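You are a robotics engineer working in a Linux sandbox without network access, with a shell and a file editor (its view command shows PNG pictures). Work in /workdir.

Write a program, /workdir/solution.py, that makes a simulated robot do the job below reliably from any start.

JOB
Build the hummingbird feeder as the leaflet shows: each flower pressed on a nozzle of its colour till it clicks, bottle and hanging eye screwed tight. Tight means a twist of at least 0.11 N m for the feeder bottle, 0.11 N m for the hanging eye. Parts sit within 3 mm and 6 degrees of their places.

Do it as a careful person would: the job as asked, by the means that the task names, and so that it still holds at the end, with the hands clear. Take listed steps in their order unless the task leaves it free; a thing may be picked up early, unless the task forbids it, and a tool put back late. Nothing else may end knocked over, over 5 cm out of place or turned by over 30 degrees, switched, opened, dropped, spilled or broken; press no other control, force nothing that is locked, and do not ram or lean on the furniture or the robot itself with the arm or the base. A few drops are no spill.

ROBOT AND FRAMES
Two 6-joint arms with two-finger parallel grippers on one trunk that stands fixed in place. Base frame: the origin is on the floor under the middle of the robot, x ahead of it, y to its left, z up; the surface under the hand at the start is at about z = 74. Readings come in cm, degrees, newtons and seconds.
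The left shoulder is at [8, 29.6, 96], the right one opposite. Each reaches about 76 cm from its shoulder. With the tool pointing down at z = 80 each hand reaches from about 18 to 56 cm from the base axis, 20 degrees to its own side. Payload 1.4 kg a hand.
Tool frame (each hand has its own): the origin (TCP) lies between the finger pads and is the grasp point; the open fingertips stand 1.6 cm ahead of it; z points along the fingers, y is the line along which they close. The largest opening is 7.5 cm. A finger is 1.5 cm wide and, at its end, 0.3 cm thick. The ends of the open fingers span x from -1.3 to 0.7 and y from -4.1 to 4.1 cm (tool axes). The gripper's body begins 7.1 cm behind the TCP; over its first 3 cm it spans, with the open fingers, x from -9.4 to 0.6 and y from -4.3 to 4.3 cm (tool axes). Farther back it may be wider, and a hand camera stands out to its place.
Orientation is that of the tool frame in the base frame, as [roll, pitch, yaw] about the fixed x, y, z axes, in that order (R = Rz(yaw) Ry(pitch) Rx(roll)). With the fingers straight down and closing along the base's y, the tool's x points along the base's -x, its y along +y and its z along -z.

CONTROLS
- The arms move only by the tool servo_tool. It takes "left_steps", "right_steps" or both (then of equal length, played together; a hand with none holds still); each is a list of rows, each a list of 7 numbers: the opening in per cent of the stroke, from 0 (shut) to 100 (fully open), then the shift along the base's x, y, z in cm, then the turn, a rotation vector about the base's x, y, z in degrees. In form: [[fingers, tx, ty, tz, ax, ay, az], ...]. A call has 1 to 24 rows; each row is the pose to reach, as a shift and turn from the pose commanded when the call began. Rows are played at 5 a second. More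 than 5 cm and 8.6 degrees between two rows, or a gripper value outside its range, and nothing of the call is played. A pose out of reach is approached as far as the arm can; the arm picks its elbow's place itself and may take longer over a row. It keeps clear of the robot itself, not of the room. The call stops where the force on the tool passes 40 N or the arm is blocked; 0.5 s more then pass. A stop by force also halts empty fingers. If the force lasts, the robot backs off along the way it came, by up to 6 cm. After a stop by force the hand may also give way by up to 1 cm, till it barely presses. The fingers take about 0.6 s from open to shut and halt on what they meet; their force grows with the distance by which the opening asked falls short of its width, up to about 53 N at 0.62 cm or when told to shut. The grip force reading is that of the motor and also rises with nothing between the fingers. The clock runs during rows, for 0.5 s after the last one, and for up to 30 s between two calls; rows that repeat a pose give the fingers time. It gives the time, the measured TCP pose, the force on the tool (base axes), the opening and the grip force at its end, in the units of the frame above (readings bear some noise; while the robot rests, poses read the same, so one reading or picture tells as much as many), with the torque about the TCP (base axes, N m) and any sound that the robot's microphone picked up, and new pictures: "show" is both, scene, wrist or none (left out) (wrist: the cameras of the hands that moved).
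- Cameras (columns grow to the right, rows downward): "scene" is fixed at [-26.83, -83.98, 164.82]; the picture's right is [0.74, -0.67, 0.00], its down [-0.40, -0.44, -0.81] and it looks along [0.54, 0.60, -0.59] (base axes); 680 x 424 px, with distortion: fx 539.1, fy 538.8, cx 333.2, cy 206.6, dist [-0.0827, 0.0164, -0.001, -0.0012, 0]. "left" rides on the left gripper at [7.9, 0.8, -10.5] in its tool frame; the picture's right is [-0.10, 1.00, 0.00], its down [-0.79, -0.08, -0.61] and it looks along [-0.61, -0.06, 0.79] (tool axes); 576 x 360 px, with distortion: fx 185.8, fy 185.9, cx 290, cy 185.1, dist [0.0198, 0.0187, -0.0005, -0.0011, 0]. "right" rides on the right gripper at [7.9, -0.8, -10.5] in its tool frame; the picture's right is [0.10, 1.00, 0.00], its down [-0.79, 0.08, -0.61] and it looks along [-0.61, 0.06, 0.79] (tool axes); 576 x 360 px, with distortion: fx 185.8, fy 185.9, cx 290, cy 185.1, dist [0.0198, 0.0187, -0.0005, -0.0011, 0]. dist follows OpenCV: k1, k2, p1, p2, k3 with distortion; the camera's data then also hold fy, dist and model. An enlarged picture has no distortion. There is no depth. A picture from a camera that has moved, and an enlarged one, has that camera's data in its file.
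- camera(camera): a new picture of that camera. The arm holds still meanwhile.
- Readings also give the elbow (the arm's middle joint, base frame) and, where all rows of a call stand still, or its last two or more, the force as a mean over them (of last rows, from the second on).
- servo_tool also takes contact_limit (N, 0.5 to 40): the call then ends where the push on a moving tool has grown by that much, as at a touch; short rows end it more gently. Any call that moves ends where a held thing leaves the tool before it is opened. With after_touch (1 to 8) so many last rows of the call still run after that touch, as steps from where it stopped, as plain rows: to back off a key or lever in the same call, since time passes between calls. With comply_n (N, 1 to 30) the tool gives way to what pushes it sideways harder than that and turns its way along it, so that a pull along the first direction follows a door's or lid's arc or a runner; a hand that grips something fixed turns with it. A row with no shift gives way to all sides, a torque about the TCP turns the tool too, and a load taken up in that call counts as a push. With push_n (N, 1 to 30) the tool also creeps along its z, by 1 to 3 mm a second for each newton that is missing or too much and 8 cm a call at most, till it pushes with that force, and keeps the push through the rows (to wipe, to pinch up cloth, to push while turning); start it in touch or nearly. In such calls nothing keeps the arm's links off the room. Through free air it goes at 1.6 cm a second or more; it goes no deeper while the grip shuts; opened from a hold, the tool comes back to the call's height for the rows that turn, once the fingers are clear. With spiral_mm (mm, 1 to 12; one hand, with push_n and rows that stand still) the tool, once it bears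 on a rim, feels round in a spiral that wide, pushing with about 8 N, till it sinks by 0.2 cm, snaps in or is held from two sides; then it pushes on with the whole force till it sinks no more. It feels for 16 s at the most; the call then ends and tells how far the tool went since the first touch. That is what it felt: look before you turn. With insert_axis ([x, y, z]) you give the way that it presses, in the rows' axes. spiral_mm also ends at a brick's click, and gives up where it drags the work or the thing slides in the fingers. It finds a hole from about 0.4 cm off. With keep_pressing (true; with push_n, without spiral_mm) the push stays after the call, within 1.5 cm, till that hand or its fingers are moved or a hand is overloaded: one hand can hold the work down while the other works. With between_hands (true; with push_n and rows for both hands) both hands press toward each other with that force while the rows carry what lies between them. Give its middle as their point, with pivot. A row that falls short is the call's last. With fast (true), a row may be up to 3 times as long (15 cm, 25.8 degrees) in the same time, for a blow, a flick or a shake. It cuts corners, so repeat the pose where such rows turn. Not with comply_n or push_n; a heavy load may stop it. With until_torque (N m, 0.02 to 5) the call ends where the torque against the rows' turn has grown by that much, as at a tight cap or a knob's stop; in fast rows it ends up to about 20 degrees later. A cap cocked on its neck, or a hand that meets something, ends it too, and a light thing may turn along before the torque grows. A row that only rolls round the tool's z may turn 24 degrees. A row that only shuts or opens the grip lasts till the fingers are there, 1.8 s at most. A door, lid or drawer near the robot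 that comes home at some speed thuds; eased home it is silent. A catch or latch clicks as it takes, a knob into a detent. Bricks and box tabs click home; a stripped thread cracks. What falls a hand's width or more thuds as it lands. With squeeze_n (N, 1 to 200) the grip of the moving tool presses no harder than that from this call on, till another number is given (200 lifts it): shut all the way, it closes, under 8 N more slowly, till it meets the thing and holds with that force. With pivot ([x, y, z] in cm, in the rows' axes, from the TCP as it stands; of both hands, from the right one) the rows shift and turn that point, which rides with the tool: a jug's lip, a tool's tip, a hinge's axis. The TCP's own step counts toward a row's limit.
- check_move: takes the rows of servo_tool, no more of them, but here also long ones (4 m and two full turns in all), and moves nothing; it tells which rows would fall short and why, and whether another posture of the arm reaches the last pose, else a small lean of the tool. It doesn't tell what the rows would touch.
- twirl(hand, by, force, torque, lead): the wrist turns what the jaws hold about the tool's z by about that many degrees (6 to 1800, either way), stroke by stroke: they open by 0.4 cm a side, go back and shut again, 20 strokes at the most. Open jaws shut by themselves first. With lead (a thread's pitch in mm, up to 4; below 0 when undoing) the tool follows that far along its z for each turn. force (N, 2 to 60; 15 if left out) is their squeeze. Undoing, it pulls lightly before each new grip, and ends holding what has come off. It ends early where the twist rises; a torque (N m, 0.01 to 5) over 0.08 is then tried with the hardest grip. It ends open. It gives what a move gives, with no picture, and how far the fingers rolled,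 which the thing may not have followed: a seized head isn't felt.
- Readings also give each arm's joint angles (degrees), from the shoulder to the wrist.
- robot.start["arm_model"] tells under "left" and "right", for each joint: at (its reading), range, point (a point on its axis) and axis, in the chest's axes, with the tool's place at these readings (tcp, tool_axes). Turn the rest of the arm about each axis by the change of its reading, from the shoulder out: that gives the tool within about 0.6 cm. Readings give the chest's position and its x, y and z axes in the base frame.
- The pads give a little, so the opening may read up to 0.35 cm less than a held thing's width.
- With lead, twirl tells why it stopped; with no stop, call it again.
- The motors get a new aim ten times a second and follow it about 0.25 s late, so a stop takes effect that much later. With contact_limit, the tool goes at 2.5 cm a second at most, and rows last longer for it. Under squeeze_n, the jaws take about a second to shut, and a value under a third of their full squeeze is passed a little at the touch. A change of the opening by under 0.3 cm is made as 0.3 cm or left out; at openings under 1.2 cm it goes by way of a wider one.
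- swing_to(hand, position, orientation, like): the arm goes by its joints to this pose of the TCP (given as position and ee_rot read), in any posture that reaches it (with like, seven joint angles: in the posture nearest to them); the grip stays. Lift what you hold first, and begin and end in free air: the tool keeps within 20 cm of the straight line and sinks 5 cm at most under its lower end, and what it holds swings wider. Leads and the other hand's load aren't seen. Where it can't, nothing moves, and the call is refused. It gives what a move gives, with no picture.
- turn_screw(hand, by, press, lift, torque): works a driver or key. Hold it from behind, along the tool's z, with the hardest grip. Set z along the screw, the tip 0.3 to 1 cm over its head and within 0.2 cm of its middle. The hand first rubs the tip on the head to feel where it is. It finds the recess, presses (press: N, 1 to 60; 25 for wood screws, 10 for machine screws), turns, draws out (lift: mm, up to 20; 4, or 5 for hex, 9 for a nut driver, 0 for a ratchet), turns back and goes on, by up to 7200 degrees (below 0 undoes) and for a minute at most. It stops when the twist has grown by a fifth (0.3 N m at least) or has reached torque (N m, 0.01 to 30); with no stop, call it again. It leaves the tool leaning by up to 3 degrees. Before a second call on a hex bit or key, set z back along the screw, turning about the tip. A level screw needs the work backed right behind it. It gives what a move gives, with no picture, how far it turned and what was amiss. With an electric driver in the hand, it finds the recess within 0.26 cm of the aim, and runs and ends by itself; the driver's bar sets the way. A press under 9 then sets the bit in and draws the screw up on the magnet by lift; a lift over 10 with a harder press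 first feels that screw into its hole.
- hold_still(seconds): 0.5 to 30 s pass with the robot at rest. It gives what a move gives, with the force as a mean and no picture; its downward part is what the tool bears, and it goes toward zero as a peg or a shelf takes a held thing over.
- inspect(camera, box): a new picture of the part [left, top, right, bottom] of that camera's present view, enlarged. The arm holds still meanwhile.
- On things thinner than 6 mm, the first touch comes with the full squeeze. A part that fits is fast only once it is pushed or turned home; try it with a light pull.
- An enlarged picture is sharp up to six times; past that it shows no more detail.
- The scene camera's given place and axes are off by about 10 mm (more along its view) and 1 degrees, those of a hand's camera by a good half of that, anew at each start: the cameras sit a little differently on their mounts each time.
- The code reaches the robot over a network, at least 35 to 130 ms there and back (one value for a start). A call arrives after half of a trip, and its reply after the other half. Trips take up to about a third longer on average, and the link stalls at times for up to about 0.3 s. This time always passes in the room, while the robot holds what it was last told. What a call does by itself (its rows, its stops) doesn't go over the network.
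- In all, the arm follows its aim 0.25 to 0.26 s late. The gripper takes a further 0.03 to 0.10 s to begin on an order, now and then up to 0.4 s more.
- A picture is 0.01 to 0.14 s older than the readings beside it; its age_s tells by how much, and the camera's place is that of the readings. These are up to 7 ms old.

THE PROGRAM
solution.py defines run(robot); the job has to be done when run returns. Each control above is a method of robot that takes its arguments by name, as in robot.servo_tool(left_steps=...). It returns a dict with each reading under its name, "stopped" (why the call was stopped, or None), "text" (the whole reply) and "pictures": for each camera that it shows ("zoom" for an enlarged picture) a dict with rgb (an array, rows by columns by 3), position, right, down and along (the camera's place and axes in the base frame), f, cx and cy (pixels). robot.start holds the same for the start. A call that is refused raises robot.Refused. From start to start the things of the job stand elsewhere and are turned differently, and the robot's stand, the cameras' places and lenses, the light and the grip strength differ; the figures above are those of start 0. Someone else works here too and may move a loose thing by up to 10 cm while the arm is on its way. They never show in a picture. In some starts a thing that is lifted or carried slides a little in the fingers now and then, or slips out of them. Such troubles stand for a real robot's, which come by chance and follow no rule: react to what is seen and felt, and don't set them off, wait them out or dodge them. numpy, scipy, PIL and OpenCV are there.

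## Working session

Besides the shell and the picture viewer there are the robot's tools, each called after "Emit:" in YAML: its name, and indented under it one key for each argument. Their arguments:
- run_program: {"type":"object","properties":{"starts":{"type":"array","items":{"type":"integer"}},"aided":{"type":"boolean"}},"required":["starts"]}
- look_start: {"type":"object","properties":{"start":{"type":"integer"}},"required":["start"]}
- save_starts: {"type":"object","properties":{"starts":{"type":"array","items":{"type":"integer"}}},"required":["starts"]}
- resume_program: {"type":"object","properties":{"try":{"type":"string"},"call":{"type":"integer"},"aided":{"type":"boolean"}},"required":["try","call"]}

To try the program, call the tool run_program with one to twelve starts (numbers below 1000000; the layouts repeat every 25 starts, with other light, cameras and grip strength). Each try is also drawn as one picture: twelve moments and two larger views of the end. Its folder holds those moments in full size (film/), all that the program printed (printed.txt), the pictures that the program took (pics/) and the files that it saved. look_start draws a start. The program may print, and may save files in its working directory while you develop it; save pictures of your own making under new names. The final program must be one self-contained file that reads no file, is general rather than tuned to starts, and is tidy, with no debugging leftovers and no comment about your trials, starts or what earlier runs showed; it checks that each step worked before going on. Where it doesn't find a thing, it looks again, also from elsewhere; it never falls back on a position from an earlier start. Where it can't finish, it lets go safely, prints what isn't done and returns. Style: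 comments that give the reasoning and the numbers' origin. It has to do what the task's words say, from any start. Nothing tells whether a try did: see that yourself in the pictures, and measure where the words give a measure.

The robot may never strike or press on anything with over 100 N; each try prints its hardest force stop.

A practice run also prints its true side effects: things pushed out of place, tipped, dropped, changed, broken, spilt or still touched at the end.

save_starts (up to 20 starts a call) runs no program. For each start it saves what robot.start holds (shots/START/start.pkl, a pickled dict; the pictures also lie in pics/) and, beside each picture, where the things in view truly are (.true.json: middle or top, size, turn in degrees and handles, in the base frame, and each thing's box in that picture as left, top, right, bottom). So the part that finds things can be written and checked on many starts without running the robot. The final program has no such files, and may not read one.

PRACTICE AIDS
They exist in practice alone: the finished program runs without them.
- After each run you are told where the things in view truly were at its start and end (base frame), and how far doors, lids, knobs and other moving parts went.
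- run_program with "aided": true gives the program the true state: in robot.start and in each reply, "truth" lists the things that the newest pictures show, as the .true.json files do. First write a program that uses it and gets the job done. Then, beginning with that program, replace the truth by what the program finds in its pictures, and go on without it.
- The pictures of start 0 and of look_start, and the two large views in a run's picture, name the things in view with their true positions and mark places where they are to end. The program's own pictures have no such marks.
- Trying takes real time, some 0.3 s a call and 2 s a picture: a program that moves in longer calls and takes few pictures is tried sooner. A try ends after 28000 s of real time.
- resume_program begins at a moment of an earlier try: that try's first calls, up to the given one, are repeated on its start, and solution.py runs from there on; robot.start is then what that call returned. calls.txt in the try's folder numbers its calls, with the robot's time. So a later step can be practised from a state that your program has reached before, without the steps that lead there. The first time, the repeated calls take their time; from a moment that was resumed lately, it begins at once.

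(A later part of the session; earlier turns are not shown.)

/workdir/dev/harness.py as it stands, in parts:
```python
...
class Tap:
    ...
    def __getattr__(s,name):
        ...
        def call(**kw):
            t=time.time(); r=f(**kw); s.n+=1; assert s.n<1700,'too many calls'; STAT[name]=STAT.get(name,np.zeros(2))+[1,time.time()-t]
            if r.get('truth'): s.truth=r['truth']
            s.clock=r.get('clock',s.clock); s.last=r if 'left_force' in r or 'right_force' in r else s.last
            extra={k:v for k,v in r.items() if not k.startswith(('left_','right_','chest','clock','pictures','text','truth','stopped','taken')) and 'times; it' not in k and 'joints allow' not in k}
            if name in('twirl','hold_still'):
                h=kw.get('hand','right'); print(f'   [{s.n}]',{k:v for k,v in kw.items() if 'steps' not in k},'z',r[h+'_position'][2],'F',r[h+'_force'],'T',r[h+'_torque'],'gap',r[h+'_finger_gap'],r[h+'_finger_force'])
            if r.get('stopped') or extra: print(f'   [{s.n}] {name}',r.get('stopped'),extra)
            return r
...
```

```bash
cd /workdir; cat src/70_handling.py
```

```text
# ------------------------------------------------------ picking and placing

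# The middle of the pads' tips in the tool frame.
PAD_TIP = np.array([-0.15, 0, 1.52])
# Beyond these tilts the palm (negative) or the camera (positive) meets the table.
TILTS = (0, 10, -10, 20, -20, 30, -30, 38, -38, 44, 48, 52)
# Where a part is taken when it stands, lies or is upside down: height on its axis, width there,
# how far the tips go past that point, and how far above it the hand waits and looks.
FLOWER_GRIPS = [(1.78, 3.11, .8, 3.2), (1.78, 3.11, .8, 3.6), (.4, 1.8, .8, 3.2)]
GRIPS = {BASIN: [(4.4, 3.18, 1.3, 3.8)], COVER: [(1.3, 4.5, .65, 3.2)], HOOD: [(2.85, 2.7, .65, 3.2)],
         CUP: [(1.3, 4.4, .8, 3.2), (.95, 4.4, .9, 4.2), (.6, 4.4, .8, 3.2)],
         YELLOW_FLOWER: FLOWER_GRIPS, WHITE_FLOWER: FLOWER_GRIPS,
         BOTTLE: [(9.9, 5.6, 1.2, 3.6), (8.5, 5.6, .9, 4.9)], EYE: [(2.69, .82, .9, 2.8), (.55, 2.45, .6, 3.2)]}
# Squeeze in N: firm, as the parts are rigid and are pressed or twisted in the same grip.
SQUEEZE = 40
# How high the gripped place stands above the table on a part that lies.
LYING_TOPS = {BOTTLE: 5.62, EYE: 2.5, CUP: 4.46, YELLOW_FLOWER: 3.0, WHITE_FLOWER: 3.0}
# How far a held thing may shift and turn in the fingers on one way.
SLIDE = np.array([.15, .05, .15, 1.5, 2.5, 1.5])
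# Ways to lay the shut fingers on a thing: how far beyond its middle the tips go, tilts and rolls.
# Under the flat of a finger that lies almost level, a flower cannot tip over. Steep tips must
# press a little beyond its middle, or the friction on the table tips it towards the hand.
DRAGS = [(1.2, (68, 64), (90, -90)), (.6, (68, 64), (90, -90)), (.35, (20, 30, 40, 50), (0, 90, -90))]
# A push in N that is sure to keep a touch, in spite of the joints' friction.
LIGHT_PUSH = 2.5
# The feeder is built where the right hand can still turn the eye on its top, and both hands
# reach its nozzles. The basin's perch and a finger's room make the radius that is kept clear.
SITE_RADIUS = 11.5


class Grasp:
    """The fingers closing along `across` on a thing, tilted about that line from pointing `down`."""

    def __init__(self, thing, grip, down, across, tilt):
        height, self.width, depth, self.rise = grip
        point, down = apply(thing.pose(), height * UP), unit(down - across * (across @ down))
        R = rot(-tilt * across) @ np.c_[np.cross(across, down), across, down]
        self.thing, self.point, self.opening = thing, height * UP, min(FULL_GAP, self.width + 1.5)
        self.held = inverse(pose(point - R @ (PAD_TIP - depth * UP), R)) @ thing.pose()
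        # The tilt that the tool has when it holds the thing upright.
        self.slant = np.degrees(np.arctan2(-self.held[0, 2], -self.held[2, 2]))

    @property
    def T(self):
        return self.thing.pose() @ inverse(self.held)


def grasps(thing, tilts=TILTS):
    """The ways to take a thing as it stands or lies."""
    T, part = thing.pose(), thing.part
    axis = T[:3, 2]
    if abs(axis[2]) > 0.8:
        # A flower sits firmly with one petal on one pad and two on the other; the eye by its flats.
        step = {72: 36, 180: 180}.get(part.period, 15)
        grip, down = GRIPS[part][0 if axis[2] > 0 else -1], -axis * np.sign(axis[2])
        lines = [T[:3, :3] @ rz(turn)[:, 0] for turn in range(0, 360, step)]
    else:
        leans = range(-30, 31, 10) if part is BOTTLE else [0]
        grip, down = GRIPS[part][:2][-1], -UP
        lines = [sign * rot(axis * lean) @ unit(np.cross(UP, axis)) for lean in leans for sign in (1, -1)]
    return [Grasp(thing, grip, down, across, tilt) for across in lines for tilt in tilts]


def backed_off(T, rise):
    """The tool drawn back, half along its fingers and half upwards, by about `rise` in height."""
    way = UP - T[:3, 2]
    return shifted(T, way * rise / max(way[2], 1.5))


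def lowest_tip(R):
    """The way from the TCP to the lowest edge of the shut fingertips, for the tool axes R."""
    corners = finger_points(0)
    corners = corners[corners[:, 2] > 1.5] @ R.T
    return corners[corners[:, 2] < corners[:, 2].min() + 0.1].mean(0)


def steady_rests(part):
    """The ways in which a part is set down, the best first; the eye is too shaky on its foot or its ring's edge."""
    return RESTS[part][-1:] if part is EYE else RESTS[part]


def spun(T, step=15):
    return [T @ pose(R=rz(spin)) for spin in range(0, 360, step)]


class Goal:
    """Where a thing shall go: any of some `seats` in the frame of its host (None for the table).

    It is clear of the host at `clear` above its seat. `slants` is the range of Grasp.slant that will do.
    """

    def __init__(self, host, seats, clear=0.5, slants=(-180, 180)):
        self.host, self.seats, self.clear, self.slants = host, seats, clear, slants

    def pose(self, seat, height=0.0):
        return shifted(seat if self.host is None else self.host.pose() @ seat, height * UP)


class Handling(Survey):

    def __init__(self, robot):
        super().__init__(robot)
        self.site = None
        # After a failure, chance enters the choices, so that the same thing is not tried again.
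        self.whim = 0.0

    def choose(self, arm, options, gaps, most=np.inf):
        """The best (cost, anything) of (tool poses, anything) options, or None.

        The arm must reach all poses of an option with room round hand and forearm. `gaps` lists
        (points of the tool frame, obstacles) that may come closer than that in the first pose.
        """
        rough = []
        for poses, extra in options:
            q = joints_for(arm.side, poses[0])
            if leeway(q) > -6:
                tilt = angle_between(poses[0][:3, 2], -UP)
                rough.append((tilt ** 2 / 60 + 0.04 * abs(q[5]) + 0.05 * abs(q[4]) + self.whim * self.random.random(), poses, extra))
        best, obstacles = None, self.obstacles(arm)
        for cost, poses, extra in sorted(rough, key=lambda option: option[0]):
            if cost >= most:
                break
            spare = min(leeway(arm.joints(T, 1)) for T in poses)
            cost += 1.5 * max(0, 8 - spare)
            if spare < 2 or cost >= most:
                continue
            body = min(self.room(arm, T, obstacles).min() for T in poses)
            tips = min(distance_to(near, apply(poses[0], points)) for points, near in gaps)
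            cost += 15 * max(0, 1.2 - body) + 15 * max(0, 0.8 - tips)
            if body > 0.35 and tips > 0.15 and apply(poses[0], gaps[0][0])[:, 2].min() > TABLE_Z + 0.2 and cost < most:
                best, most = (cost, extra), cost
        return best

    def choose_grasp(self, arm, options, most=np.inf):
        gaps = [(finger_points(options[0].opening), self.obstacles(arm, [options[0].thing]))]
        return self.choose(arm, [([g.T, backed_off(g.T, g.rise)], g) for g in options], gaps, most)

    def choose_seat(self, arm, thing, held, width, goal, most=np.inf):
        """The best (cost, seat) for a thing that has the pose `held` in the tool frame."""
        hosts = self.family(goal.host) if goal.host else []
        gaps = [(finger_points(width + 1.2), self.obstacles(arm, [thing])),
                (apply(held, thing.part.skin), self.obstacles(arm, [thing] + hosts))]
        options = [([goal.pose(seat, h) @ inverse(held) for h in (0, goal.clear + 1.5)], seat) for seat in goal.seats]
        return self.choose(arm, options, gaps, most)

    def plan(self, thing, goal):
        """The best (arm, grasp) with which a thing can be both taken and brought to a goal, or None."""
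        groups = {}
        for grasp in grasps(thing):
            if goal.slants[0] <= grasp.slant <= goal.slants[1]:
                groups.setdefault(round(grasp.slant / 4), []).append(grasp)
        best, most = None, np.inf
        for key in sorted(groups, key=abs):
            for arm in self.arms:
                taking = self.choose_grasp(arm, groups[key], most)
                placing = taking and self.choose_seat(arm, thing, taking[1].held, taking[1].width, goal, most - taking[0])
                if placing:
                    best, most = (arm, taking[1]), taking[0] + placing[0]
        return best

    def see(self, arm, thing):
        """Measure a thing on the table, or the feeder, from the hand that is over it."""
        if not self.look(arm.camera, thing) and not self.measure(self.picture(arm.camera), thing):
            self.family(thing)[0].lose()
            raise Trouble(f'the {thing.name} is not where it was')

    def see_held(self, arm, share=1.0):
        """Measure how the thing sits in the fingers, allowing for more and more of a slide."""
        for share in (share, 2.5, 5):
            arm.held.unsettle(SLIDE * share)
            if self.look(arm.camera, arm.held):
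                return
        raise Trouble(f'the {arm.held.name} does not sit in the {arm.side} hand as it did')

    def close_on(self, arm, grasp):
        """Bring the open fingers round a thing from just above it, and shut them."""
        thing = grasp.thing
        arm.descend(grasp.T)
        if length(arm.place - grasp.T[:3, 3]) > 0.6:
            raise Trouble(f'the fingers met something beside the {thing.name}')
        arm.grip(0, squeeze_n=SQUEEZE)
        if abs(arm.gap - grasp.width + 0.1) > 0.45:
            raise Trouble(f'the fingers closed to {arm.gap} cm on the {thing.name}')
        # Closing centres the thing between the pads, and may rock one that lies.
        held, upright = inverse(arm.pose()) @ thing.pose(), abs(thing.pose()[2, 2]) > 0.8
        held[1, 3] -= apply(held, grasp.point)[1]
        thing.put(arm, held, [.05, .06, .05, .5, .5, 3] if upright else [.1, .06, .1, 4, 2, 4])
        arm.held = thing

    def hover(self, arm, grasp):
        """Wait with open fingers just above a grasp, and correct it by what the hand's camera shows."""
        self.travel(arm, backed_off(grasp.T, grasp.rise))
        for _ in range(3):
            self.see(arm, grasp.thing)
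            hover = backed_off(grasp.T, grasp.rise)
            miss = length(arm.place - hover[:3, 3])
            if miss > 2.5 or min(leeway(arm.joints(T)) for T in (grasp.T, hover)) < -1:
                raise Trouble(f'the {grasp.thing.name} is not where its grasp was planned')
            arm.settle(hover, grasp.T[:3, 3] - hover[:3, 3])
            if miss < 0.5:
                break
        arm.refuge = hover[:3, 3]

    def pick(self, arm, grasp):
        """Take a thing from the table; false if a closer look shows that this grasp will not do."""
        self.take_turn(arm)
        arm.opening = grasp.opening
        # The first look is from above all low parts, as the thing may have been moved meanwhile.
        above = backed_off(grasp.T, grasp.rise + 5)
        if length(arm.place - above[:3, 3]) > 3 and leeway(arm.joints(above)) > 0:
            self.travel(arm, above)
            if grasp.thing not in self.measure_all(self.picture(arm.camera), self.things):
                self.see(arm, grasp.thing)
            if not self.choose_grasp(arm, [grasp]):
                return False
        self.hover(arm, grasp)
        self.close_on(arm, grasp)
        arm.withdraw()
        self.see_held(arm)
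        return True

    def take(self, thing, goal):
        """Get a thing into a hand so that it can be brought to a goal; returns that arm.

        If no grasp suits both ends, the thing is first put down in a better place or position.
        """
        for _ in range(8):
            plan = self.plan(thing, goal)
            if plan is None:
                self.fetch(thing)
            elif self.pick(*plan):
                return plan[0]
        raise Trouble(f'no way is found to take the {thing.name}')

    def holding(self, arm, goal, seat, height):
        """The tool pose that holds the thing `height` above a seat."""
        return goal.pose(seat, height) @ inverse(arm.held.local())

    def carry(self, arm, goal):
        """Carry the held thing to above one of the goal's seats; returns that seat."""
        thing = arm.held
        choice = self.choose_seat(arm, thing, thing.local(), arm.gap, goal)
        if choice is None:
            raise Trouble(f'the {thing.name} cannot be brought to its place as it is held')
        self.travel(arm, self.holding(arm, goal, choice[1], goal.clear + 1.5))
        return choice[1]

    def let_go(self, arm, thing, host, T, deviation):
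        """Take the load off the held thing, believed at T on its host, and open the fingers."""
        thing.put(host, T, deviation)
        arm.held, arm.refuge = None, backed_off(arm.pose(), 3.2)[:3, 3]
        arm.relax()
        arm.grip(arm.gap + 1.2)

    def berths(self, thing, rest):
        """A goal of free places on the table, off the site and within easy reach of a hand."""
        upright, rest = abs(rest[2, 2]) > 0.99, shifted(rest, -apply(rest, thing.about) * [1, 1, 0])
        size = length(apply(rest, thing.part.skin)[:, :2]).max()
        obstacles, spots, seats = self.obstacles(None, [thing]), [], []
        for spot in grid(np.arange(26, 53, 2), np.arange(-46, 47, 2), [0]):
            arm = min(self.arms, key=lambda arm: arm.distance(spot))
            # At about 36 cm from its foot, an arm can tilt its hand furthest to all sides.
            off, from_site = abs(arm.distance(spot) - 36), length((spot - self.site)[:2])
            room = min(distance_to(obstacles, spot + [[0, 0, TABLE_Z + 1]]), from_site - SITE_RADIUS + 1.5) - size
            if off < (8 if upright else 5) and room > 2:
                cost = 0.1 * length((spot - thing.middle)[:2]) + 0.3 * off + 2 * max(0, 7 - room) + 0.3 * max(0, 28 - from_site)
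                spots.append((cost + self.whim * self.random.random() / 2, arm.bearing(spot), spot))
        for _ in range(4):
            if spots:
                _, bearing, spot = min(spots, key=lambda s: s[0])
                spots = [s for s in spots if length(s[2] - spot) > 7]
                # A lying thing can be stood up unless its foot points at the arm.
                for turn in [0] if upright else (180, 140, -140, 100, -100, 70, -70):
                    seats += spun(pose(spot, rz(bearing + turn)) @ rest, 15 if upright else thing.part.period or 20)
        return Goal(None, seats)

    def set_down(self, arm, goal, rest=STANDING):
        """Put the held thing on the table, and see that it stays there."""
        thing = arm.held
        seat = self.carry(arm, goal)
        with contextlib.suppress(Trouble):  # however it sits in the fingers, it has to be put down
            self.see_held(arm)
        self.measure_all(self.picture(arm.camera), [t for t in self.things if t is not thing])
        arm.settle(self.holding(arm, goal, seat, 1.2), -UP, 0.3)
        # The table's height is known to 3 mm; the soft joints make that a light touch.
        arm.descend(self.holding(arm, goal, seat, -0.2), 0.5)
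        seat = shifted(seat, (thing.middle - apply(seat, thing.about)) * [1, 1, 0])
        self.let_go(arm, thing, None, seat, on_table(0.3, 5, abs(rest[2, 2]) > 0.99))
        thing.rests = [rest]
        arm.withdraw()
        if not self.look(arm.camera, thing):
            thing.lose()
            raise Trouble(f'the {thing.name} did not stay where it was set down')

    def fetch(self, thing):
        """Bring a thing into easy reach, as upright as one grasp allows."""
        rests = steady_rests(thing.part)
        for rest in [rest for rest in rests if rest[2, 2] > thing.pose()[2, 2] - 0.1] or rests:
            goal = self.berths(thing, rest)
            plan = self.plan(thing, goal)
            if plan:
                if self.pick(*plan):
                    self.set_down(plan[0], goal, rest)
                return
        self.drag(thing)

    def drag(self, thing):
        """Lay the shut fingers on a thing that is out of reach for a grasp, and draw it nearer."""
        part, T, others = thing.part, thing.pose(), self.obstacles(None, [thing])
        lying = abs(T[2, 2]) < 0.8
        top = apply(T, GRIPS[part][1 if lying else 0][0] * UP)
        top[2] = TABLE_Z + LYING_TOPS.get(part, 0) if lying else apply(T, part.skin)[:, 2].max()
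        ways = itertools.product(DRAGS, (11, 7, 4), (0, 25, -25, 50, -50), sorted(self.arms, key=lambda arm: arm.distance(top)))
        for (beyond, tilts, rolls), far, aside, arm in ways:
            bearing = arm.bearing(top)
            pull = -far * rz(bearing + aside)[:, 0]
            if min(distance_to(others, apply(T, part.skin) + pull * share) for share in (0.33, 0.67, 1)) > 0.8:
                turns = [hand_axes(bearing + swing, tilt) @ rz(roll) for swing in (0, 15, -15) for tilt in tilts for roll in rolls]
                poses = [pose(top - beyond * unit(pull) - lowest_tip(R), R) for R in turns]
                options = [([U, backed_off(U, 2.2), shifted(U, pull / 2), shifted(U, pull)], U) for U in poses]
                choice = self.choose(arm, options, [(finger_points(0), others)])
                if choice:
                    return self.draw(arm, thing, choice[1], pull)
        raise Trouble(f'the {thing.name} is out of reach')

    def draw(self, arm, thing, T, pull):
        self.take_turn(arm)
        offset, arm.opening = T[:3, 3] - thing.middle, 4.0
        self.travel(arm, backed_off(T, 2.2))
        self.see(arm, thing)
        arm.settle(pose(thing.middle + offset + 1.2 * UP, T[:3, :3]), -UP, 0.3)
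        arm.refuge = arm.place + UP
        self.see(arm, thing)
        arm.grip(0)
        arm.descend(pose(thing.middle + offset - 0.2 * UP, T[:3, :3]), 0.4)
        start = arm.pose()
        arm.slide(start, 0.5, LIGHT_PUSH)
        arm.slide(shifted(start, pull), 0.8, LIGHT_PUSH)
        moved = shifted(thing.pose(), (arm.place - start[:3, 3]) * [1, 1, 0])
        thing.put(None, moved, on_table(1, 20, abs(moved[2, 2]) > 0.8))
        arm.refuge = arm.place + 2.5 * UP
        arm.relax()
        arm.withdraw()
        arm.grip(4.0)
        self.see(arm, thing)
```

```bash
cd /workdir; cat src/80_assembly.py
```

```text
# ------------------------------------------------------ building the feeder

# For each part on the feeder: the height of its seat on its host, how far above that it is clear
# of the host, and how far above it the post, nozzle or stem meets its hole. All from the shapes.
SEATS = {COVER: (2.62, 2.85, 2.8), YELLOW_FLOWER: (.4, .9, .86), WHITE_FLOWER: (.4, .9, .86), BOTTLE: (4.4, 1.1, 1.02),
         HOOD: (10.35, 6.3, 4.4), CUP: (13.75, 2.9, 2.8), EYE: (15.8, .85, .8)}
# Where the next tries aim if a part misses its hole: round the place where the hole was seen.
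PECKS = [np.zeros(3)] * 2 + list(circle(0.16, 0, 5))
# The turn that takes each thread from its start to its stop.
THREADS = {BOTTLE: 900, EYE: 1090}
STROKE_ROLL = 106
# The twist in N m that counts as tight: the 0.11 asked for, and twice the error of its reading.
TIGHT = 0.15
# The least score of a sighting right on a part's seat, where little else can be.
SEATED_SCORE = 1.25
TRIES = 8


class Assembly(Handling):

    def __init__(self, robot):
        super().__init__(robot)
        self.turned = {BOTTLE: 0, EYE: 0}
        self.running = {BOTTLE: [], EYE: []}
        self.mounting = None

    def choose_site(self):
        """The place for the feeder that has the fewest things in its way."""
        def cost(spot):
            crowd = sum((1000 if thing is self.dish else 20) + SITE_RADIUS - gap
                        for thing, gap in self.gaps_round(spot).items() if gap < SITE_RADIUS)
            return crowd + abs(self.right.distance(spot) - 33) + 0.5 * self.left.distance(spot)

        # Nearer than this, the command for a hard push on the near nozzles would lie in the platform.
        spots = grid(np.arange(30.5, 36), np.arange(-14, 0), [TABLE_Z])
        spots = spots[(np.abs(self.right.distance(spots) - 32.5) < 2.5) & (self.left.distance(spots) < 46.5)]
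        self.site = min(spots, key=cost)

    def gaps_round(self, spot):
        return {t: length((apply(t.pose(), t.part.skin) - spot)[:, :2]).min() for t in self.things
                if t.known and t not in self.family(self.basin)}

    def place_basin(self):
        if self.site is None:
            self.choose_site()
        for _ in range(10):
            thing, gap = min(self.gaps_round(self.site).items(), key=lambda item: item[1])
            if gap < SITE_RADIUS - 1 and thing is not self.dish:
                self.fetch(thing)
        if length((self.basin.place - self.site)[:2]) > 1.5:
            goal = Goal(None, spun(pose(self.site)))
            self.set_down(self.take(self.basin, goal), goal)
        if length((self.basin.place - self.site)[:2]) > 1.5:
            raise Trouble('the basin is not where it was to go')

    def goal_for(self, thing, host, slants, places=((0, 0, 0),)):
        """The goal of a part's seats on its host; a screwed part is brought to the start of its thread."""
        z, clear, catch = SEATS[thing.part]
        start = catch if thing.part in THREADS else 0
        seats = [seat for place in places for seat in spun(pose([*place[:2], z + start]), 10)]
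        return Goal(host, seats, clear - start, slants)

    def see_feeder(self, arm):
        """Measure the feeder and the held part together, from the hand and from the scene camera."""
        feeder, held = self.family(self.basin), [arm.held] if arm.held else []
        points = np.vstack([apply(t.pose(), t.part.skin) for t in feeder + held])
        views = self.picture(arm.camera), self.picture(self.scene, points)
        for _ in range(2):
            seen = [thing for view in views for thing in self.measure_all(view, feeder + held)]
            if set(seen) & set(feeder):
                return seen
            self.jostle(1.5)
        self.basin.lose()
        raise Trouble('the feeder is not where it was')

    def jostle(self, shift):
        """Allow for the feeder having slid on the table, and the cover on the basin."""
        self.basin.unsettle(on_table(shift, 0))
        if self.cover.parent is self.basin:
            self.cover.unsettle([.04, .04, 0, 0, 0, 8 * shift])

    def offset(self, arm, goal, seat):
        """Where the held part is from its seat."""
        return arm.held.place - goal.pose(seat)[:3, 3]

    def align(self, arm, goal, seat, aim):
        """Hold the part just clear of its host and right over its seat."""
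        for k in range(5):
            self.see_feeder(arm)
            miss = length((self.offset(arm, goal, seat) - aim)[:2])
            if miss > 3:
                raise Trouble('the feeder stands otherwise than it did')
            if k and miss < 0.1:
                return
            arm.settle(shifted(self.holding(arm, goal, seat, goal.clear + 0.6), aim), -UP, 0.08)
            arm.refuge = arm.place + UP
            self.see_held(arm, 0.2)

    def mount(self, thing, goal, lower, sure):
        """Aim a part at its post, nozzle or stem and `lower` it until that says that it is on; returns the arm.

        Its height is then known to within `sure`. A part that may be fast on the feeder is let go
        there whatever goes wrong, or the hand would carry the feeder off.
        """
        arm = self.take(thing, goal)
        arm.home, self.mounting = False, (thing, goal)
        seat = self.carry(arm, goal)
        try:
            for aim in PECKS:
                self.see_held(arm)
                self.align(arm, goal, seat, aim)
                self.jostle(0.1)
                arm.home = lower(arm, goal, seat, aim)
                if arm.home:
                    return arm
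                arm.slide(self.holding(arm, goal, seat, goal.clear + 1))
                self.jostle(0.2)
            raise Trouble(f'the {thing.name} does not find its hole')
        finally:
            if arm.home:
                turn = rz(heading((inverse(goal.host.pose()) @ thing.pose())[:3, 0]))
                self.let_go(arm, thing, goal.host, pose(seat[:3, 3], turn), [.06, .06, sure, 1, 1, 3])
                self.jostle(0.3)
                arm.withdraw()

    def height_of(self, arm, thing):
        """How far a part on the feeder is seen above its seat."""
        for _ in range(2):
            if thing in self.see_feeder(arm) + [thing for camera in (arm.camera, self.scene) if self.look(camera, thing)]:
                return thing.local()[2, 3] - SEATS[thing.part][0]
            thing.unsettle([.2, .2, .8, 4, 4, 15])
        thing.lose()
        raise Trouble(f'the {thing.name} is not on the feeder')

    def slip_on(self, arm, goal, seat, aim):
        catch = SEATS[arm.held.part][2]
        arm.descend(shifted(self.holding(arm, goal, seat, catch - 1), aim), 0.3)
        if self.offset(arm, goal, seat)[2] > catch - 0.5:
            return False
        # From here the post or stem leads it.
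        arm.descend(shifted(arm.pose(), (-0.2 - self.offset(arm, goal, seat)[2]) * UP), 0.5)
        return self.offset(arm, goal, seat)[2] < 0.6

    def stack(self, thing, host):
        """Lower the cover over the post, or the hood or the cup over the stem."""
        arm = max(self.arms, key=lambda arm: arm.place[0])
        if thing.parent is not host:
            arm = self.mount(thing, self.goal_for(thing, host, (-22, 55)), self.slip_on, 0.25)
        if abs(self.height_of(arm, thing)) > 0.35:
            raise Trouble(f'the {thing.name} is not down on its seat')

    def free_nozzles(self, part):
        taken = [flower.local()[:2, 3] for flower in self.flowers if flower.parent is self.cover]
        places = [nozzle_place(k) for k in range(part is WHITE_FLOWER, 6, 2)]
        return [place for place in places if all(length(place[:2] - other) > 2 for other in taken)]

    def press_on(self, arm, goal, seat, aim):
        """Push the flower down its nozzle, harder and harder until it clicks; nothing else shows that it is fast."""
        arm.slide(shifted(self.holding(arm, goal, seat, 0.2), aim), 0.3, push=5)
        if self.offset(arm, goal, seat)[2] < 0.6:
            T = arm.pose()
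            for push in (11, 17, 23, 29):
                if not arm.home:
                    arm.slide(T, 0.5, push)
        return arm.home

    def fit_flower(self, part, count):
        """Press flowers of one colour on their nozzles until `count` of them are on."""
        loose = [flower for flower in self.flowers if flower.part is part and flower.parent is None]
        if 3 - len(loose) >= count:
            return
        flower = min(loose, key=lambda flower: min(arm.distance(flower.place) for arm in self.arms))
        # Held at more of a slant, it would turn in the fingers when pressed.
        goal = self.goal_for(flower, self.cover, (-12, 22), self.free_nozzles(part))
        self.see_feeder(self.mount(flower, goal, self.press_on, 0.03))

    def arc(self, arm, axis, until, step):
        """Joint readings that turn the upright tool about an upright axis as far as the roll `until`."""
        T, path = arm.pose(), []
        T = pose(axis) @ pose(R=turn_onto(T[:3, 2], -UP)) @ pose(-axis) @ T
        for k in range(40):
            q = arm.joints(pose(axis, rz(step * k)) @ pose(-axis) @ T)
            if k and (q[5] - until) * step > 0:
                break
            path.append(q)
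        return path

    def regrip(self, arm, thing):
        """Take a part that sits on its thread from above, with the wrist turned far back."""
        def best_grasp():
            options = [(arm.joints(grasp.T)[5], grasp) for grasp in grasps(thing, [0])]
            return max((option for option in options if option[0] < STROKE_ROLL + 3), key=lambda option: option[0])

        roll, grasp = best_grasp()
        if length(arm.place - grasp.T[:3, 3]) > 1.2 or angle_between(arm.pose()[:3, 2], -UP) > 8:
            self.take_turn(arm)
            arm.opening = min(FULL_GAP, 2 * thing.part.radius + 1.8)
            self.hover(arm, grasp)
        else:
            arm.grip(2 * thing.part.radius + 2.2)
            arm.follow(self.arc(arm, apply(thing.pose(), grasp.point), roll, 18), fast=True)
            self.measure_all(self.picture(arm.camera), self.family(thing))
            grasp = best_grasp()[1]
            arm.settle(shifted(grasp.T, 0.3 * UP), -UP, 0.15)
        self.close_on(arm, grasp)

    def stroke(self, arm, thing, host, push):
        """Turn a part clockwise as far as the wrist goes, and let go; returns the twists read."""
        self.regrip(arm, thing)
        twists = []
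        try:
            path = self.arc(arm, apply(thing.pose(), GRIPS[thing.part][0][0] * UP), -STROKE_ROLL, -7)
            arm.follow(path[:1], 1, push)
            for first in range(1, len(path), 6):
                arm.follow(path[first:first + 6], 3, push)
                twists.append(arm.twist)
            self.turned[thing.part] += 7 * (len(path) - 1)
        finally:
            z, _, catch = SEATS[thing.part]
            z += catch * max(0, 1 - self.turned[thing.part] / THREADS[thing.part])
            turn = rz(heading((inverse(host.pose()) @ thing.pose())[:3, 0]))
            self.let_go(arm, thing, host, pose(z * UP, turn), [.03, .03, .15, .3, .3, 4])
            self.jostle(0.35)
        return twists

    def touch_on(self, arm, goal, seat, aim):
        """Set the part on the start of its thread and move it a little: if the thread has taken, the feeder comes along.

        The start of a thread holds a pull of about 3 N, enough for the basin but not for the whole
        feeder. So the bottle is lifted, and the eye is moved sideways, where a loose one slides on the stem.
        """
        arm.home, T = True, shifted(self.holding(arm, goal, seat, 0), aim)
        for push in (0, LIGHT_PUSH):
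            arm.slide(T, 0.25, push, eased=True)
        T, stand, level = arm.pose(), self.basin.pose(), self.offset(arm, goal, seat)[2]
        if arm.held is self.eye:
            aside = unit(T[:3, 1] * [1, 1, 0])
            arm.slide(shifted(T, np.copysign(1.3, aside @ (self.site - stand[:3, 3])) * aside), 0.3, LIGHT_PUSH, eased=True)
        else:
            arm.slide(shifted(T, 1.2 * UP), 0.4, 0, eased=True)
        self.basin.unsettle([.4, .4, .5 * (arm.held is self.bottle), 1, 1, 0])
        try:
            self.see_feeder(arm)
            arm.home = length(self.offset(arm, goal, seat) - level * UP) < 0.4
        finally:
            self.basin.put(None, shifted(stand, (self.basin.place - stand[:3, 3]) * [1, 1, 0]), on_table(0.3, 0))
            if arm.home:
                arm.descend(self.holding(arm, goal, seat, level - 0.1), 0.4)
        return arm.home

    def tighten(self, arm, thing, host):
        """Turn a part stroke by stroke; returns the twist that it took in the last one.

        The feeder is held by its friction on the table alone, so it turns along once the thread is
        tight, at a twist that grows with the push: about 0.01 N m for each N. Nothing can strip.
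        """
        part, twist = thing.part, 0.0
        while self.turned[part] < THREADS[part] - 60:
            early = self.turned[part] < THREADS[part] - 400
            self.running[part] += self.stroke(arm, thing, host, 10) * early
        for push in (18, 22, 26, 30):
            if twist < TIGHT:
                # What the joints' own friction adds to the reading is known from the easy turns.
                twist = np.median(self.stroke(arm, thing, host, push)) - np.median(self.running[part])
        return twist

    def screw(self, thing, host):
        """Screw the bottle on the post, or the eye on the stem."""
        arm, part = self.right, thing.part
        if thing.parent is not host:
            # The bottle is stood up first; the lying eye can only be brought from the side.
            goal = self.goal_for(thing, host, (-12, 12) if part is BOTTLE else (-88, 88))
            self.turned[part], self.running[part] = 0, []
            self.height_of(self.mount(thing, goal, self.touch_on, 0.1), thing)
        # From now on the feeder's turn on the table is not known, and no longer matters.
        for rider in self.flowers + [self.cover]:
            rider.tracked = False
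        twist = self.tighten(arm, thing, host)
        arm.grip(2 * part.radius + 2.2)
        arm.refuge = arm.place + GRIPS[part][0][3] * UP
        arm.withdraw()
        thing.unsettle([0, 0, .4, 0, 0, 0])
        height = self.height_of(arm, thing)
        if twist < TIGHT or height > 0.35:
            raise Trouble(f'the {thing.name} takes {twist:.2f} N m and is {height:.1f} cm above its seat')

    def free_hands(self):
        """Take the hands back from whatever they touch, and put down what they hold."""
        for arm in self.arms:
            if arm.held is not None:
                with contextlib.suppress(Trouble):  # the fingers meet if the thing is gone
                    arm.grip(0)
            if arm.refuge is not None:
                arm.relax()
                if arm.held is None:
                    arm.grip(max(arm.opening, arm.gap + 1.2, 3))
                arm.withdraw()
        for arm in self.arms:
            if arm.held is not None:
                self.update(self.picture(arm.camera))
                self.sweep(self.scene)
                self.put_away(arm)

    def put_away(self, arm):
        """Put the held thing on the table: in a steady rest if the grip allows one, else with the least fall."""
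        thing, leaning = arm.held, []
        for hand in (pose(R=hand_axes(0, tilt)) for tilt in TILTS):
            T = hand @ thing.local()
            lowest = min(apply(T, thing.part.skin)[:, 2].min(), apply(hand, finger_points(FULL_GAP))[:, 2].min() - 0.4)
            leaning.append(pose((TABLE_Z + T[2, 3] - lowest) * UP, rz(-heading(T[:3, 2])) @ T[:3, :3]))
        for rest in steady_rests(thing.part) + sorted(leaning, key=lambda rest: apply(rest, thing.about)[2]):
            goal = self.berths(thing, rest)
            if self.choose_seat(arm, thing, thing.local(), arm.gap, goal):
                return self.set_down(arm, goal, rest)
        raise Trouble(f'no place is found for the {thing.name}')

    def look_on_seat(self, camera, thing, goal):
        """A part that has left the hand may have dropped over its post or stem."""
        T = goal.pose(goal.seats[0])
        view = self.picture(camera, apply(T, thing.part.skin))
        score, U, _ = sighting(view, thing.part, pose(T[2, 3] * UP), apply(T, thing.about), self.bodies(camera))
        if score > SEATED_SCORE and length(np.subtract(*view.pixels([U[:3, 3], T[:3, 3]]))) < view.scale(T[:3, 3]):
            turn = rz(heading((inverse(goal.host.pose()) @ U)[:3, 0]))
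            thing.put(goal.host, pose(goal.seats[0][:3, 3], turn), [.06, .06, .4, 1, 1, 10])

    def recover(self):
        """After a failure: hands back and empty, and every part found again."""
        self.free_hands()
        for camera in [arm.camera for arm in self.arms if arm.place[0] > 22] + [self.scene]:
            if camera is not self.scene:
                self.update(self.picture(camera))
            if self.mounting and self.mounting[0] in self.missing() and self.mounting[0] not in self.flowers:
                self.look_on_seat(camera, *self.mounting)
        self.hunt()

    def steps(self):
        """The leaflet's steps, in its order."""
        flowers = [(f'{part.name} {k + 1}', self.fit_flower, part, k + 1) for part in (YELLOW_FLOWER, WHITE_FLOWER) for k in range(3)]
        return [('finding the parts', self.survey), ('basin', self.place_basin), ('cover', self.stack, self.cover, self.basin), *flowers,
                ('bottle', self.screw, self.bottle, self.basin), ('hood', self.stack, self.hood, self.bottle),
                ('ant cup', self.stack, self.cup, self.bottle), ('hanging eye', self.screw, self.eye, self.bottle)]

    def attempt(self, name, step, *arguments):
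        """Do a step, trying again after each failure; false if it cannot be done."""
        for tries in range(TRIES):
            self.whim = 4.0 * tries
            try:
                if tries:
                    self.recover()
                step(*arguments)
                return True
            except Trouble as trouble:
                print(f'{name}: {trouble}')
        return False

    def clear_hands(self):
        for tries in range(3):
            self.whim = 10.0 * tries
            try:
                self.free_hands()
                for arm in sorted(self.arms, key=lambda arm: -arm.place[0]):
                    self.park(arm)
                return
            except Trouble as trouble:
                print(f'clearing the hands: {trouble}')


def run(robot):
    job = Assembly(robot)
    steps = job.steps()
    while steps and job.attempt(*steps[0]):
        steps.pop(0)
    job.clear_hands()
    print('Not done: ' + ', '.join(step[0] for step in steps) if steps else 'The feeder is built.')
```

```bash
cd /workdir; cat dev/ed.py; cat dev/m3.py; grep -m3 "stops so far" runs/038_start126/log.txt | cut -c1-400; dev/lg 038_start127 "^   \[[0-9]*\] [lr] nXX" 170 | sed -n '/STEP yellow flower 3\|STEP yellow flower 2/,$p' | awk 'NR<400' | grep -n "draw" | head
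```

```text
def edit(p,*pairs):
    p='/workdir/'+p; s=open(p).read()
    for a,b in pairs:
        assert s.count(a)==1,(p,a,s.count(a))
        s=s.replace(a,b)
    open(p,'w').write(s)
def between(p,a,b,new):
    p='/workdir/'+p; s=open(p).read(); assert s.count(a)==1,(p,a,s.count(a)); i=s.index(a); j=s.index(b,i+1) if b else len(s)
    open(p,'w').write(s[:i]+new+s[j:])
def tr(tap):
    g=lambda n:next((t for t in tap.truth if n in t['name']),None)
    e,b,s=g('eye'),g('bottle'),g('basin')
    E,B=true_pose(e),true_pose(b)
    return f"eye t{e['tilt']} bot{b['centre']} t{b['tilt']} rel{E[:3,3]-apply(B,[0,0,16.6])}"
def experiment(robot):
    tap=Tap(robot); install(tap); instrument(); VERBOSE[0]=False; TRACE[0]=False
    job,left=load_job('/workdir/runs/034_start110/cp_ant_cup.pkl',tap)
    thing=job.eye; goal=job.goal_for(thing,job.bottle,(-88,88))
    arm=job.take(thing,goal); seat0=job.carry(arm,goal)
    for off,tilt,push in [((0,0),0,2.5),((0,-.35),0,2.5),((0,.35),0,2.5),((-.4,0),0,1.5),((.35,0),0,1.5),((-.75,0),0,2.5),((.5,.5),0,2.5),((0,0),6,2.5),((0,0),19,2.5),((0,0),19,1.5),((0,0),0,1.5)]:
        print('TRIAL',off,tilt,push); aim=np.r_[off,0]
        y=(inverse(goal.host.pose())@arm.pose())[:3,1]
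        seat=pose(seat0[:3,3],rot(y*tilt*-1)@seat0[:3,:3])
        job.see_held(arm); job.align(arm,goal,seat,aim)
        T=shifted(job.holding(arm,goal,seat,-.1),aim)
        arm.slide(T,.25,push,eased=True); print('  T push',tr(tap),tap.last['left_force'])
        T=arm.pose()
        arm.follow([arm.joints(shifted(T,p)) for p in [*circle(.25,0,8),[.25,0,0],[0,0,0]]],.3,push); print('  T rub',tr(tap),tap.last['left_force'])
        side=unit(T[:3,1]*[1,1,0]); side*=np.sign(side@(job.site-job.basin.place))
        arm.slide(shifted(T,.9*side),.3,push,eased=True); print('  T side',tr(tap),tap.last['left_force'],arm.place-T[:3,3])
        stand=job.basin.pose(); job.basin.unsettle([.5,.5,.1,1,1,0]); job.see_feeder(arm); print('  T seen',job.offset(arm,goal,seat))
        arm.relax(); print('  T relax',tr(tap))
        arm.slide(shifted(arm.pose(),2*UP),.4,0,eased=True)
        job.basin.put(None,pose(np.r_[job.basin.place[:2],stand[2,3]],stand[:3,:3]),on_table(.6,0)); job.see_feeder(arm)
   [651] servo_tool stopped in row 11 (right hand): the force on the tool passed its limit at 40 N (the readings are from after the stop); the commanded pose is now the measured one {'stops so far': '1, the hardest at 40 N'}
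   [652] servo_tool None {'stops so far': '1, the hardest at 40 N'}
   [653] servo_tool None {'stops so far': '1, the hardest at 40 N'}
74:  [178] draw left yellow flower  
98:  [193] draw left yellow flower  
109:  [198] draw left yellow flower  
137:  [211] draw left yellow flower  
162:  [217] draw left yellow flower  
175:  [221] draw left yellow flower  
187:  [225] draw left yellow flower  
210:  [231] draw left yellow flower  
```

```bash
cd /workdir; sed -i "s/and 'times; it' not in k/and 'stops so far' not in k and 'times; it' not in k/" dev/harness.py; sed -i 's/grep -v "^      fit/grep -v "stops so far.: .[0-9].*}$\\|^      fit/' dev/tb dev/sm; cat dev/tb | tail -1; dev/lg 038_start127 "^XX" 170 | sed -n '/\[178\] draw/,$p' | head -100
```

```text
for d in /workdir/runs/$1*; do echo "== $(basename $d)"; grep -v "stops so far.: .[0-9].*}$\|^      fit\|^   \[[0-9]*\] [lr] n\|^   route\|^DONE\|^STEP\|^stat\|heard': 'snap\|true \[" $d/log.txt | grep "^[a-zA-Z]\|^   \[\|False\|draw\|cover turned\|tighten\|put_away" | cut -c1-${2:-150}; done
  [178] draw left yellow flower  
   route [4.5 2.  2.  0. ] 0.2 (19, [[37, -6, 83], [51, -5, 82], [65, -1, 84], [71, 2, 81]])
   [180] l n31 at[71.96  4.51 79.31] off[ 0.28 -0.55  1.47] F[0.7, -1.2, 1.3] T[0.02, 0.15, -0.01] g4.15  
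      fit[181] left yellow flower n166 q0.72 s2.6 d[ 0.21  0.03 -0.5  -0.11  0.56 -1.01] sd[0.24 0.24 0.28] -> [0.03 0.06 0.06]
   [182] l n8 at[73.11  3.7  78.53] off[-0.1  -0.58  1.03] F[-7.1, 2.6, 2.8] T[0.01, 0.01, 0.02] g4.15  
      fit[183] left yellow flower n146 q0.78 s3.0 d[ 0.27 -0.13 -0.03  0.12  0.39 -0.13] sd[0.1  0.12 0.12] -> [0.02 0.06 0.05]
   [184] l n3 at[72.88  3.8  78.54] off[-0.07 -0.54  1.  ] F[-5.0, 1.3, 2.1] T[0.01, -0.01, 0.01] g0.0  
   [185] l n9 at[73.02  3.96 76.62] off[ 0.   -0.44  1.06] F[-8.6, 3.4, 3.1] T[-0.01, -0.09, 0.01] g0.0  
   [186] l n5 at[73.05  3.96 76.53] off[ 0.86 -0.78  2.25] F[5.9, -2.5, 0.2] T[-0.09, -0.04, 0.02] g0.0  
   [187] l n19 at[64.56 11.8  74.55] off[ 0.1  -0.7  -0.21] F[4.5, -1.6, -3.4] T[-0.01, 0.04, 0.04] g0.0  
   [188] l n2 at[64.55 11.75 74.57] off[0.71 0.19 1.36] F[0.0, 0.4, 2.4] T[0.0, 0.11, -0.07] g0.0  
   [189] l n5 at[64.52 11.69 77.1 ] off[ 0.09  0.31 -0.51] F[4.2, -0.1, -3.2] T[0.0, -0.09, 0.0] g0.0  
   [190] l n3 at[64.44 11.67 77.05] off[ 0.03  0.27 -0.56] F[3.5, 0.1, -3.2] T[0.01, -0.05, 0.04] g4.0  
      fit[191] left yellow flower n106 q0.13 s4.0 d[ 3.23 -2.64  0.14 -0.01 -0.06 -1.05] sd[1.05 1.08 0.16] -> [0.09 0.2  0.1 ]
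      fit[192] left yellow flower n85 q0.26 s4.0 d[  3.28  -2.64   0.12  -0.01  -0.06 -10.02] sd[1.05 1.08 0.16] -> [0.13 0.27 0.13]
yellow flower 3: the yellow flower is not where it was
  [192] recover 
      fit[193] left hood n24 q0.38 s0.6 d[-0.1  -0.03  0.15 -0.13 -0.09 -0.11] sd[0.33 0.23 0.32] -> [0.3  0.23 0.13]
      fit[193] left white flower n78 q0.77 s1.6 d[-0.22  0.04 -0.12 -0.08  0.09 -0.19] sd[0.17 0.15 0.17] -> [0.05 0.14 0.06]
      fit[193] left bottle n0 q0.00 s0.0 d[0. 0. 0. 0. 0. 0.] sd[0.2  0.21 0.19] -> 0
      fit[193] left ant cup n0 q0.00 s0.0 d[0. 0. 0. 0. 0. 0.] sd[0.2  0.25 0.23] -> 0
      fit[193] left hanging eye n70 q0.27 s2.1 d[ 0.21 -0.18 -0.04 -0.04  0.03  0.47] sd[0.11 0.16 0.11] -> [0.06 0.14 0.07]
      fit[193] left yellow flower n61 q0.72 s0.9 d[ 0.18 -0.33 -0.21 -0.85 -8.92  3.63] sd[10.   10.01  1.  ] -> [0.18 0.37 0.21]
  [193] fetch yellow flower
  [193] draw left yellow flower  
   route [4.5 2.  2.  0. ] 0.1 (14, [[66, 12, 78], [65, 11, 80], [67, 9, 80]])
   [195] l n29 at[67.5   8.58 79.77] off[-0.32 -0.54  0.37] F[-5.5, 1.4, 2.3] T[0.05, 0.02, -0.03] g4.0  
      fit[196] left yellow flower n116 q0.10 s0.9 d[-0.11  0.33  0.15  1.07  1.39 -2.11] sd[0.25 0.42 0.27] -> [0.14 0.05 0.07]
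      fit[197] left yellow flower n58 q0.21 s1.2 d[-0.07  0.42  0.29 -2.03  0.4  -0.4 ] sd[0.25 0.42 0.27] -> [0.15 0.07 0.1 ]
yellow flower 3: the yellow flower is not where it was
  [197] recover 
      fit[198] left white flower n92 q0.85 s3.3 d[-0.4  -0.31 -0.38 -0.07  0.21 -0.04] sd[0.17 0.16 0.16] -> [0.09 0.02 0.08]
      fit[198] left white flower n0 q0.00 s0.0 d[0. 0. 0. 0. 0. 0.] sd[0.15 0.1  0.13] -> 0
      fit[198] left yellow flower n50 q0.43 s0.1 d[-0.    0.01 -0.01  0.05  0.07  1.99] sd[10.   10.01  0.1 ] -> [0.16 0.05 0.09]
  [198] fetch yellow flower
  [198] draw left yellow flower  
   [199] l n4 at[67.16  8.17 79.72] off[ 0.    0.27 -1.03] F[5.9, -1.1, -2.9] T[0.07, 0.1, -0.05] g4.0  
      fit[200] left yellow flower n80 q0.55 s1.3 d[-0.03 -0.04 -0.12  0.36  1.05 -2.4 ] sd[0.19 0.13 0.13] -> [0.09 0.05 0.06]
      fit[201] left yellow flower n43 q0.65 s1.0 d[ 0.02 -0.06 -0.1  -0.1  -0.01 -1.09] sd[0.19 0.13 0.13] -> [0.14 0.08 0.09]
   [202] l n7 at[68.54  7.96 79.2 ] off[-0.1  -0.43  0.75] F[-4.1, 1.8, 2.4] T[-0.05, 0.04, 0.02] g4.0  
      fit[203] left yellow flower n83 q0.54 s1.6 d[ 0.03 -0.04 -0.05  0.6   1.   -3.07] sd[0.16 0.11 0.11] -> [0.09 0.05 0.06]
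      fit[204] left yellow flower n45 q0.51 s1.0 d[ 0.1  -0.04 -0.04  0.08  0.11  0.06] sd[0.16 0.11 0.11] -> [0.13 0.08 0.08]
yellow flower 3: the yellow flower is not where it was
  [204] recover 
   [205] l n2 at[68.55  7.96 79.21] off[-0.06 -0.31  0.69] F[-4.5, 1.0, 2.4] T[-0.08, -0.03, 0.0] g4.0  
   [206] l n3 at[68.78  7.89 79.71] off[ 0.15 -0.37  1.22] F[-4.0, 0.6, 1.7] T[-0.05, -0.04, 0.02] g5.21  
   [207] l n3 at[68.53  7.96 79.73] off[-0.19 -0.26 -1.36] F[3.8, -2.0, -2.9] T[0.01, 0.03, 0.02] g5.21  
      fit[208] left white flower n82 q0.87 s1.4 d[-0.04 -0.14 -0.07 -0.04 -0.12 -0.04] sd[0.13 0.12 0.12] -> [0.07 0.04 0.07]
      fit[208] left white flower n37 q0.06 s0.3 d[-0.01  0.   -0.03 -0.06  0.02  0.02] sd[0.15 0.11 0.13] -> [0.14 0.11 0.1 ]
   route [4.5 2.  2.  0. ] 0.1 (20, [[69, 7, 82], [65, 2, 86], [54, 0, 88], [42, 2, 92]])
   [210] l n34 at[33.71  6.81 97.42] off[ 0.4   0.27 -0.31] F[2.0, -2.3, 0.9] T[0.01, -0.05, 0.05] g5.21  
      fit[211] left basin n264 q0.62 s1.2 d[-0.12 -0.08 -0.1   0.16  0.13 -0.06] sd[0.17 0.18 0.18] -> [0.02 0.05 0.08]
      fit[211] left cover n205 q0.75 s0.8 d[-0.03 -0.02  0.05 -0.1   0.   -0.05] sd[0.08 0.11 0.14] -> [0.03 0.07 0.11]
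      fit[211] left hood n61 q0.87 s0.4 d[ 0.02 -0.01  0.06 -0.01 -0.03  0.01] sd[0.19 0.23 0.23] -> [0.16 0.17 0.14]
      fit[211] left yellow flower n92 q0.86 s0.5 d[-0.02  0.03  0.02 -0.09 -0.01  0.01] sd[0.06 0.1  0.13] -> [0.03 0.09 0.12]
      fit[211] left bottle n26 q0.57 s0.6 d[-0.02 -0.04  0.01 -0.01 -0.01 -0.06] sd[0.11 0.15 0.14] -> [0.11 0.14 0.13]
      fit[211] left ant cup n90 q0.69 s0.5 d[-0.01 -0.02  0.03 -0.01  0.02 -0.  ] sd[0.08 0.13 0.14] -> [0.05 0.13 0.12]
      fit[211] left yellow flower n89 q0.80 s0.2 d[ 0.    0.01  0.01 -0.06  0.01  0.01] sd[0.07 0.1  0.13] -> [0.04 0.09 0.12]
      fit[211] left white flower n84 q0.77 s1.1 d[-0.08  0.11  0.04  0.01 -0.01  0.07] sd[0.17 0.11 0.2 ] -> [0.15 0.06 0.12]
      fit[211] left white flower n83 q0.75 s0.4 d[ 0.    0.03  0.01 -0.   -0.01  0.04] sd[0.14 0.08 0.13] -> [0.14 0.06 0.12]
      fit[211] left hanging eye n43 q0.75 s0.3 d[ 0.01 -0.01  0.01  0.01  0.01  0.02] sd[0.12 0.1  0.13] -> [0.11 0.09 0.12]
      fit[211] left yellow flower n73 q0.76 s0.1 d[ 0.    0.01  0.   -0.01  0.09  0.53] sd[10.   10.01  0.14] -> [0.2  0.08 0.14]
  [211] fetch yellow flower
  [211] draw left yellow flower  
   route [4.5 2.  2.  0. ] 0.1 (19, [[37, 5, 96], [49, 3, 89], [59, 3, 84], [66, 6, 82]])
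   [212] l n21 at[67.32  7.89 80.29] off[ 0.14 -0.71  1.11] F[0.9, 0.5, 2.5] T[-0.04, 0.07, 0.0] g4.0  
      fit[213] left yellow flower n129 q0.20 s1.1 d[-0.13 -0.01 -0.05 -0.21  1.39  1.24] sd[0.21 0.17 0.14] -> [0.06 0.07 0.08]
      fit[214] left yellow flower n63 q0.31 s0.9 d[-0.14 -0.01 -0.06  0.04  0.44  0.62] sd[0.21 0.18 0.14] -> [0.09 0.1  0.11]
yellow flower 3: the yellow flower is not where it was
  [214] recover 
      fit[215] left hood n54 q0.62 s0.9 d[-0.23 -0.06 -0.03  0.01  0.07 -0.28] sd[0.26 0.22 0.25] -> [0.13 0.2  0.09]
      fit[215] left white flower n46 q0.77 s1.1 d[ 0.07  0.1  -0.05 -0.07 -0.09 -0.1 ] sd[0.12 0.13 0.11] -> [0.06 0.1  0.09]
      fit[215] left bottle n0 q0.00 s0.0 d[0. 0. 0. 0. 0. 0.] sd[0.12 0.17 0.14] -> 0
      fit[215] left hanging eye n0 q0.00 s0.0 d[0. 0. 0. 0. 0. 0.] sd[0.08 0.13 0.11] -> 0
   route [4.5 2.  2.  0. ] 0.1 (18, [[67, 7, 81], [61, 4, 83], [51, 3, 87], [39, 4, 94]])
   [216] l n19 at[33.68  6.89 96.8 ] off[ 0.35  0.21 -0.88] F[-0.1, -0.3, -1.9] T[-0.02, -0.05, -0.01] g4.0  
      fit[217] left basin n262 q0.56 s0.6 d[-0.03 -0.01 -0.03  0.18  0.02 -0.02] sd[0.17 0.17 0.17] -> [0.03 0.05 0.08]
      fit[217] left cover n206 q0.70 s0.8 d[-0.04  0.01  0.06 -0.11  0.02  0.04] sd[0.08 0.11 0.13] -> [0.03 0.07 0.11]
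      fit[217] left hood n61 q0.71 s0.2 d[ 0.02  0.    0.01  0.   -0.01  0.01] sd[0.19 0.23 0.22] -> [0.16 0.17 0.15]
      fit[217] left yellow flower n92 q0.85 s0.5 d[-0.02  0.03  0.02 -0.09  0.   -0.03] sd[0.06 0.1  0.13] -> [0.03 0.09 0.12]
      fit[217] left bottle n19 q0.78 s0.2 d[-0.   -0.   -0.02  0.01  0.01 -0.  ] sd[0.11 0.15 0.14] -> [0.11 0.14 0.13]
      fit[217] left ant cup n90 q0.61 s0.8 d[-0.03 -0.03  0.05 -0.04  0.01 -0.01] sd[0.08 0.13 0.14] -> [0.05 0.13 0.12]
      fit[217] left yellow flower n89 q0.71 s0.4 d[ 0.02  0.01  0.02 -0.09  0.01 -0.06] sd[0.07 0.09 0.13] -> [0.05 0.08 0.12]
      fit[217] left white flower n85 q0.78 s1.4 d[-0.11  0.14  0.04  0.01 -0.01  0.16] sd[0.17 0.11 0.2 ] -> [0.15 0.06 0.12]
      fit[217] left white flower n84 q0.74 s0.2 d[ 0.    0.01  0.   -0.   -0.01 -0.01] sd[0.14 0.08 0.13] -> [0.14 0.05 0.12]
      fit[217] left hanging eye n0 q0.00 s0.0 d[0. 0. 0. 0. 0. 0.] sd[0.12 0.1  0.13] -> 0
      fit[217] left yellow flower n73 q0.79 s0.1 d[-0.    0.   -0.    0.1   0.1   0.39] sd[10.   10.01  0.14] -> [0.2  0.08 0.14]
  [217] fetch yellow flower
  [217] draw left yellow flower  
   route [4.5 2.  2.  0. ] 0.1 (19, [[37, 5, 95], [49, 3, 89], [59, 3, 84], [66, 6, 82]])
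   [218] l n21 at[66.98  8.23 79.82] off[-0.09 -0.52  0.94] F[0.2, -0.6, 1.5] T[0.0, 0.09, -0.02] g4.0  
      fit[219] left yellow flower n130 q0.22 s1.0 d[-0.16 -0.02 -0.04  0.01  0.67  0.94] sd[0.21 0.17 0.14] -> [0.06 0.07 0.08]
      fit[220] left yellow flower n62 q0.36 s1.0 d[-0.14 -0.01 -0.08 -0.03  0.16 -0.42] sd[0.21 0.17 0.14] -> [0.09 0.11 0.1 ]
yellow flower 3: the yellow flower is not where it was
  [220] recover 
      fit[221] left hood n43 q0.57 s0.2 d[-0.04 -0.01 -0.01  0.    0.   -0.05] sd[0.25 0.21 0.24] -> [0.16 0.2  0.11]
      fit[221] left white flower n22 q0.64 s0.5 d[ 0.01  0.05 -0.02 -0.02 -0.02 -0.05] sd[0.12 0.13 0.11] -> [0.07 0.11 0.1 ]
      fit[221] left bottle n0 q0.00 s0.0 d[0. 0. 0. 0. 0. 0.] sd[0.14 0.18 0.14] -> 0
      fit[221] left hanging eye n0 q0.00 s0.0 d[0. 0. 0. 0. 0. 0.] sd[0.09 0.14 0.11] -> 0
      fit[221] left yellow flower n61 q0.57 s0.6 d[-0.06  0.07  0.05  0.38 -0.66 -0.45] sd[10.   10.01  0.12] -> [0.09 0.11 0.11]
```

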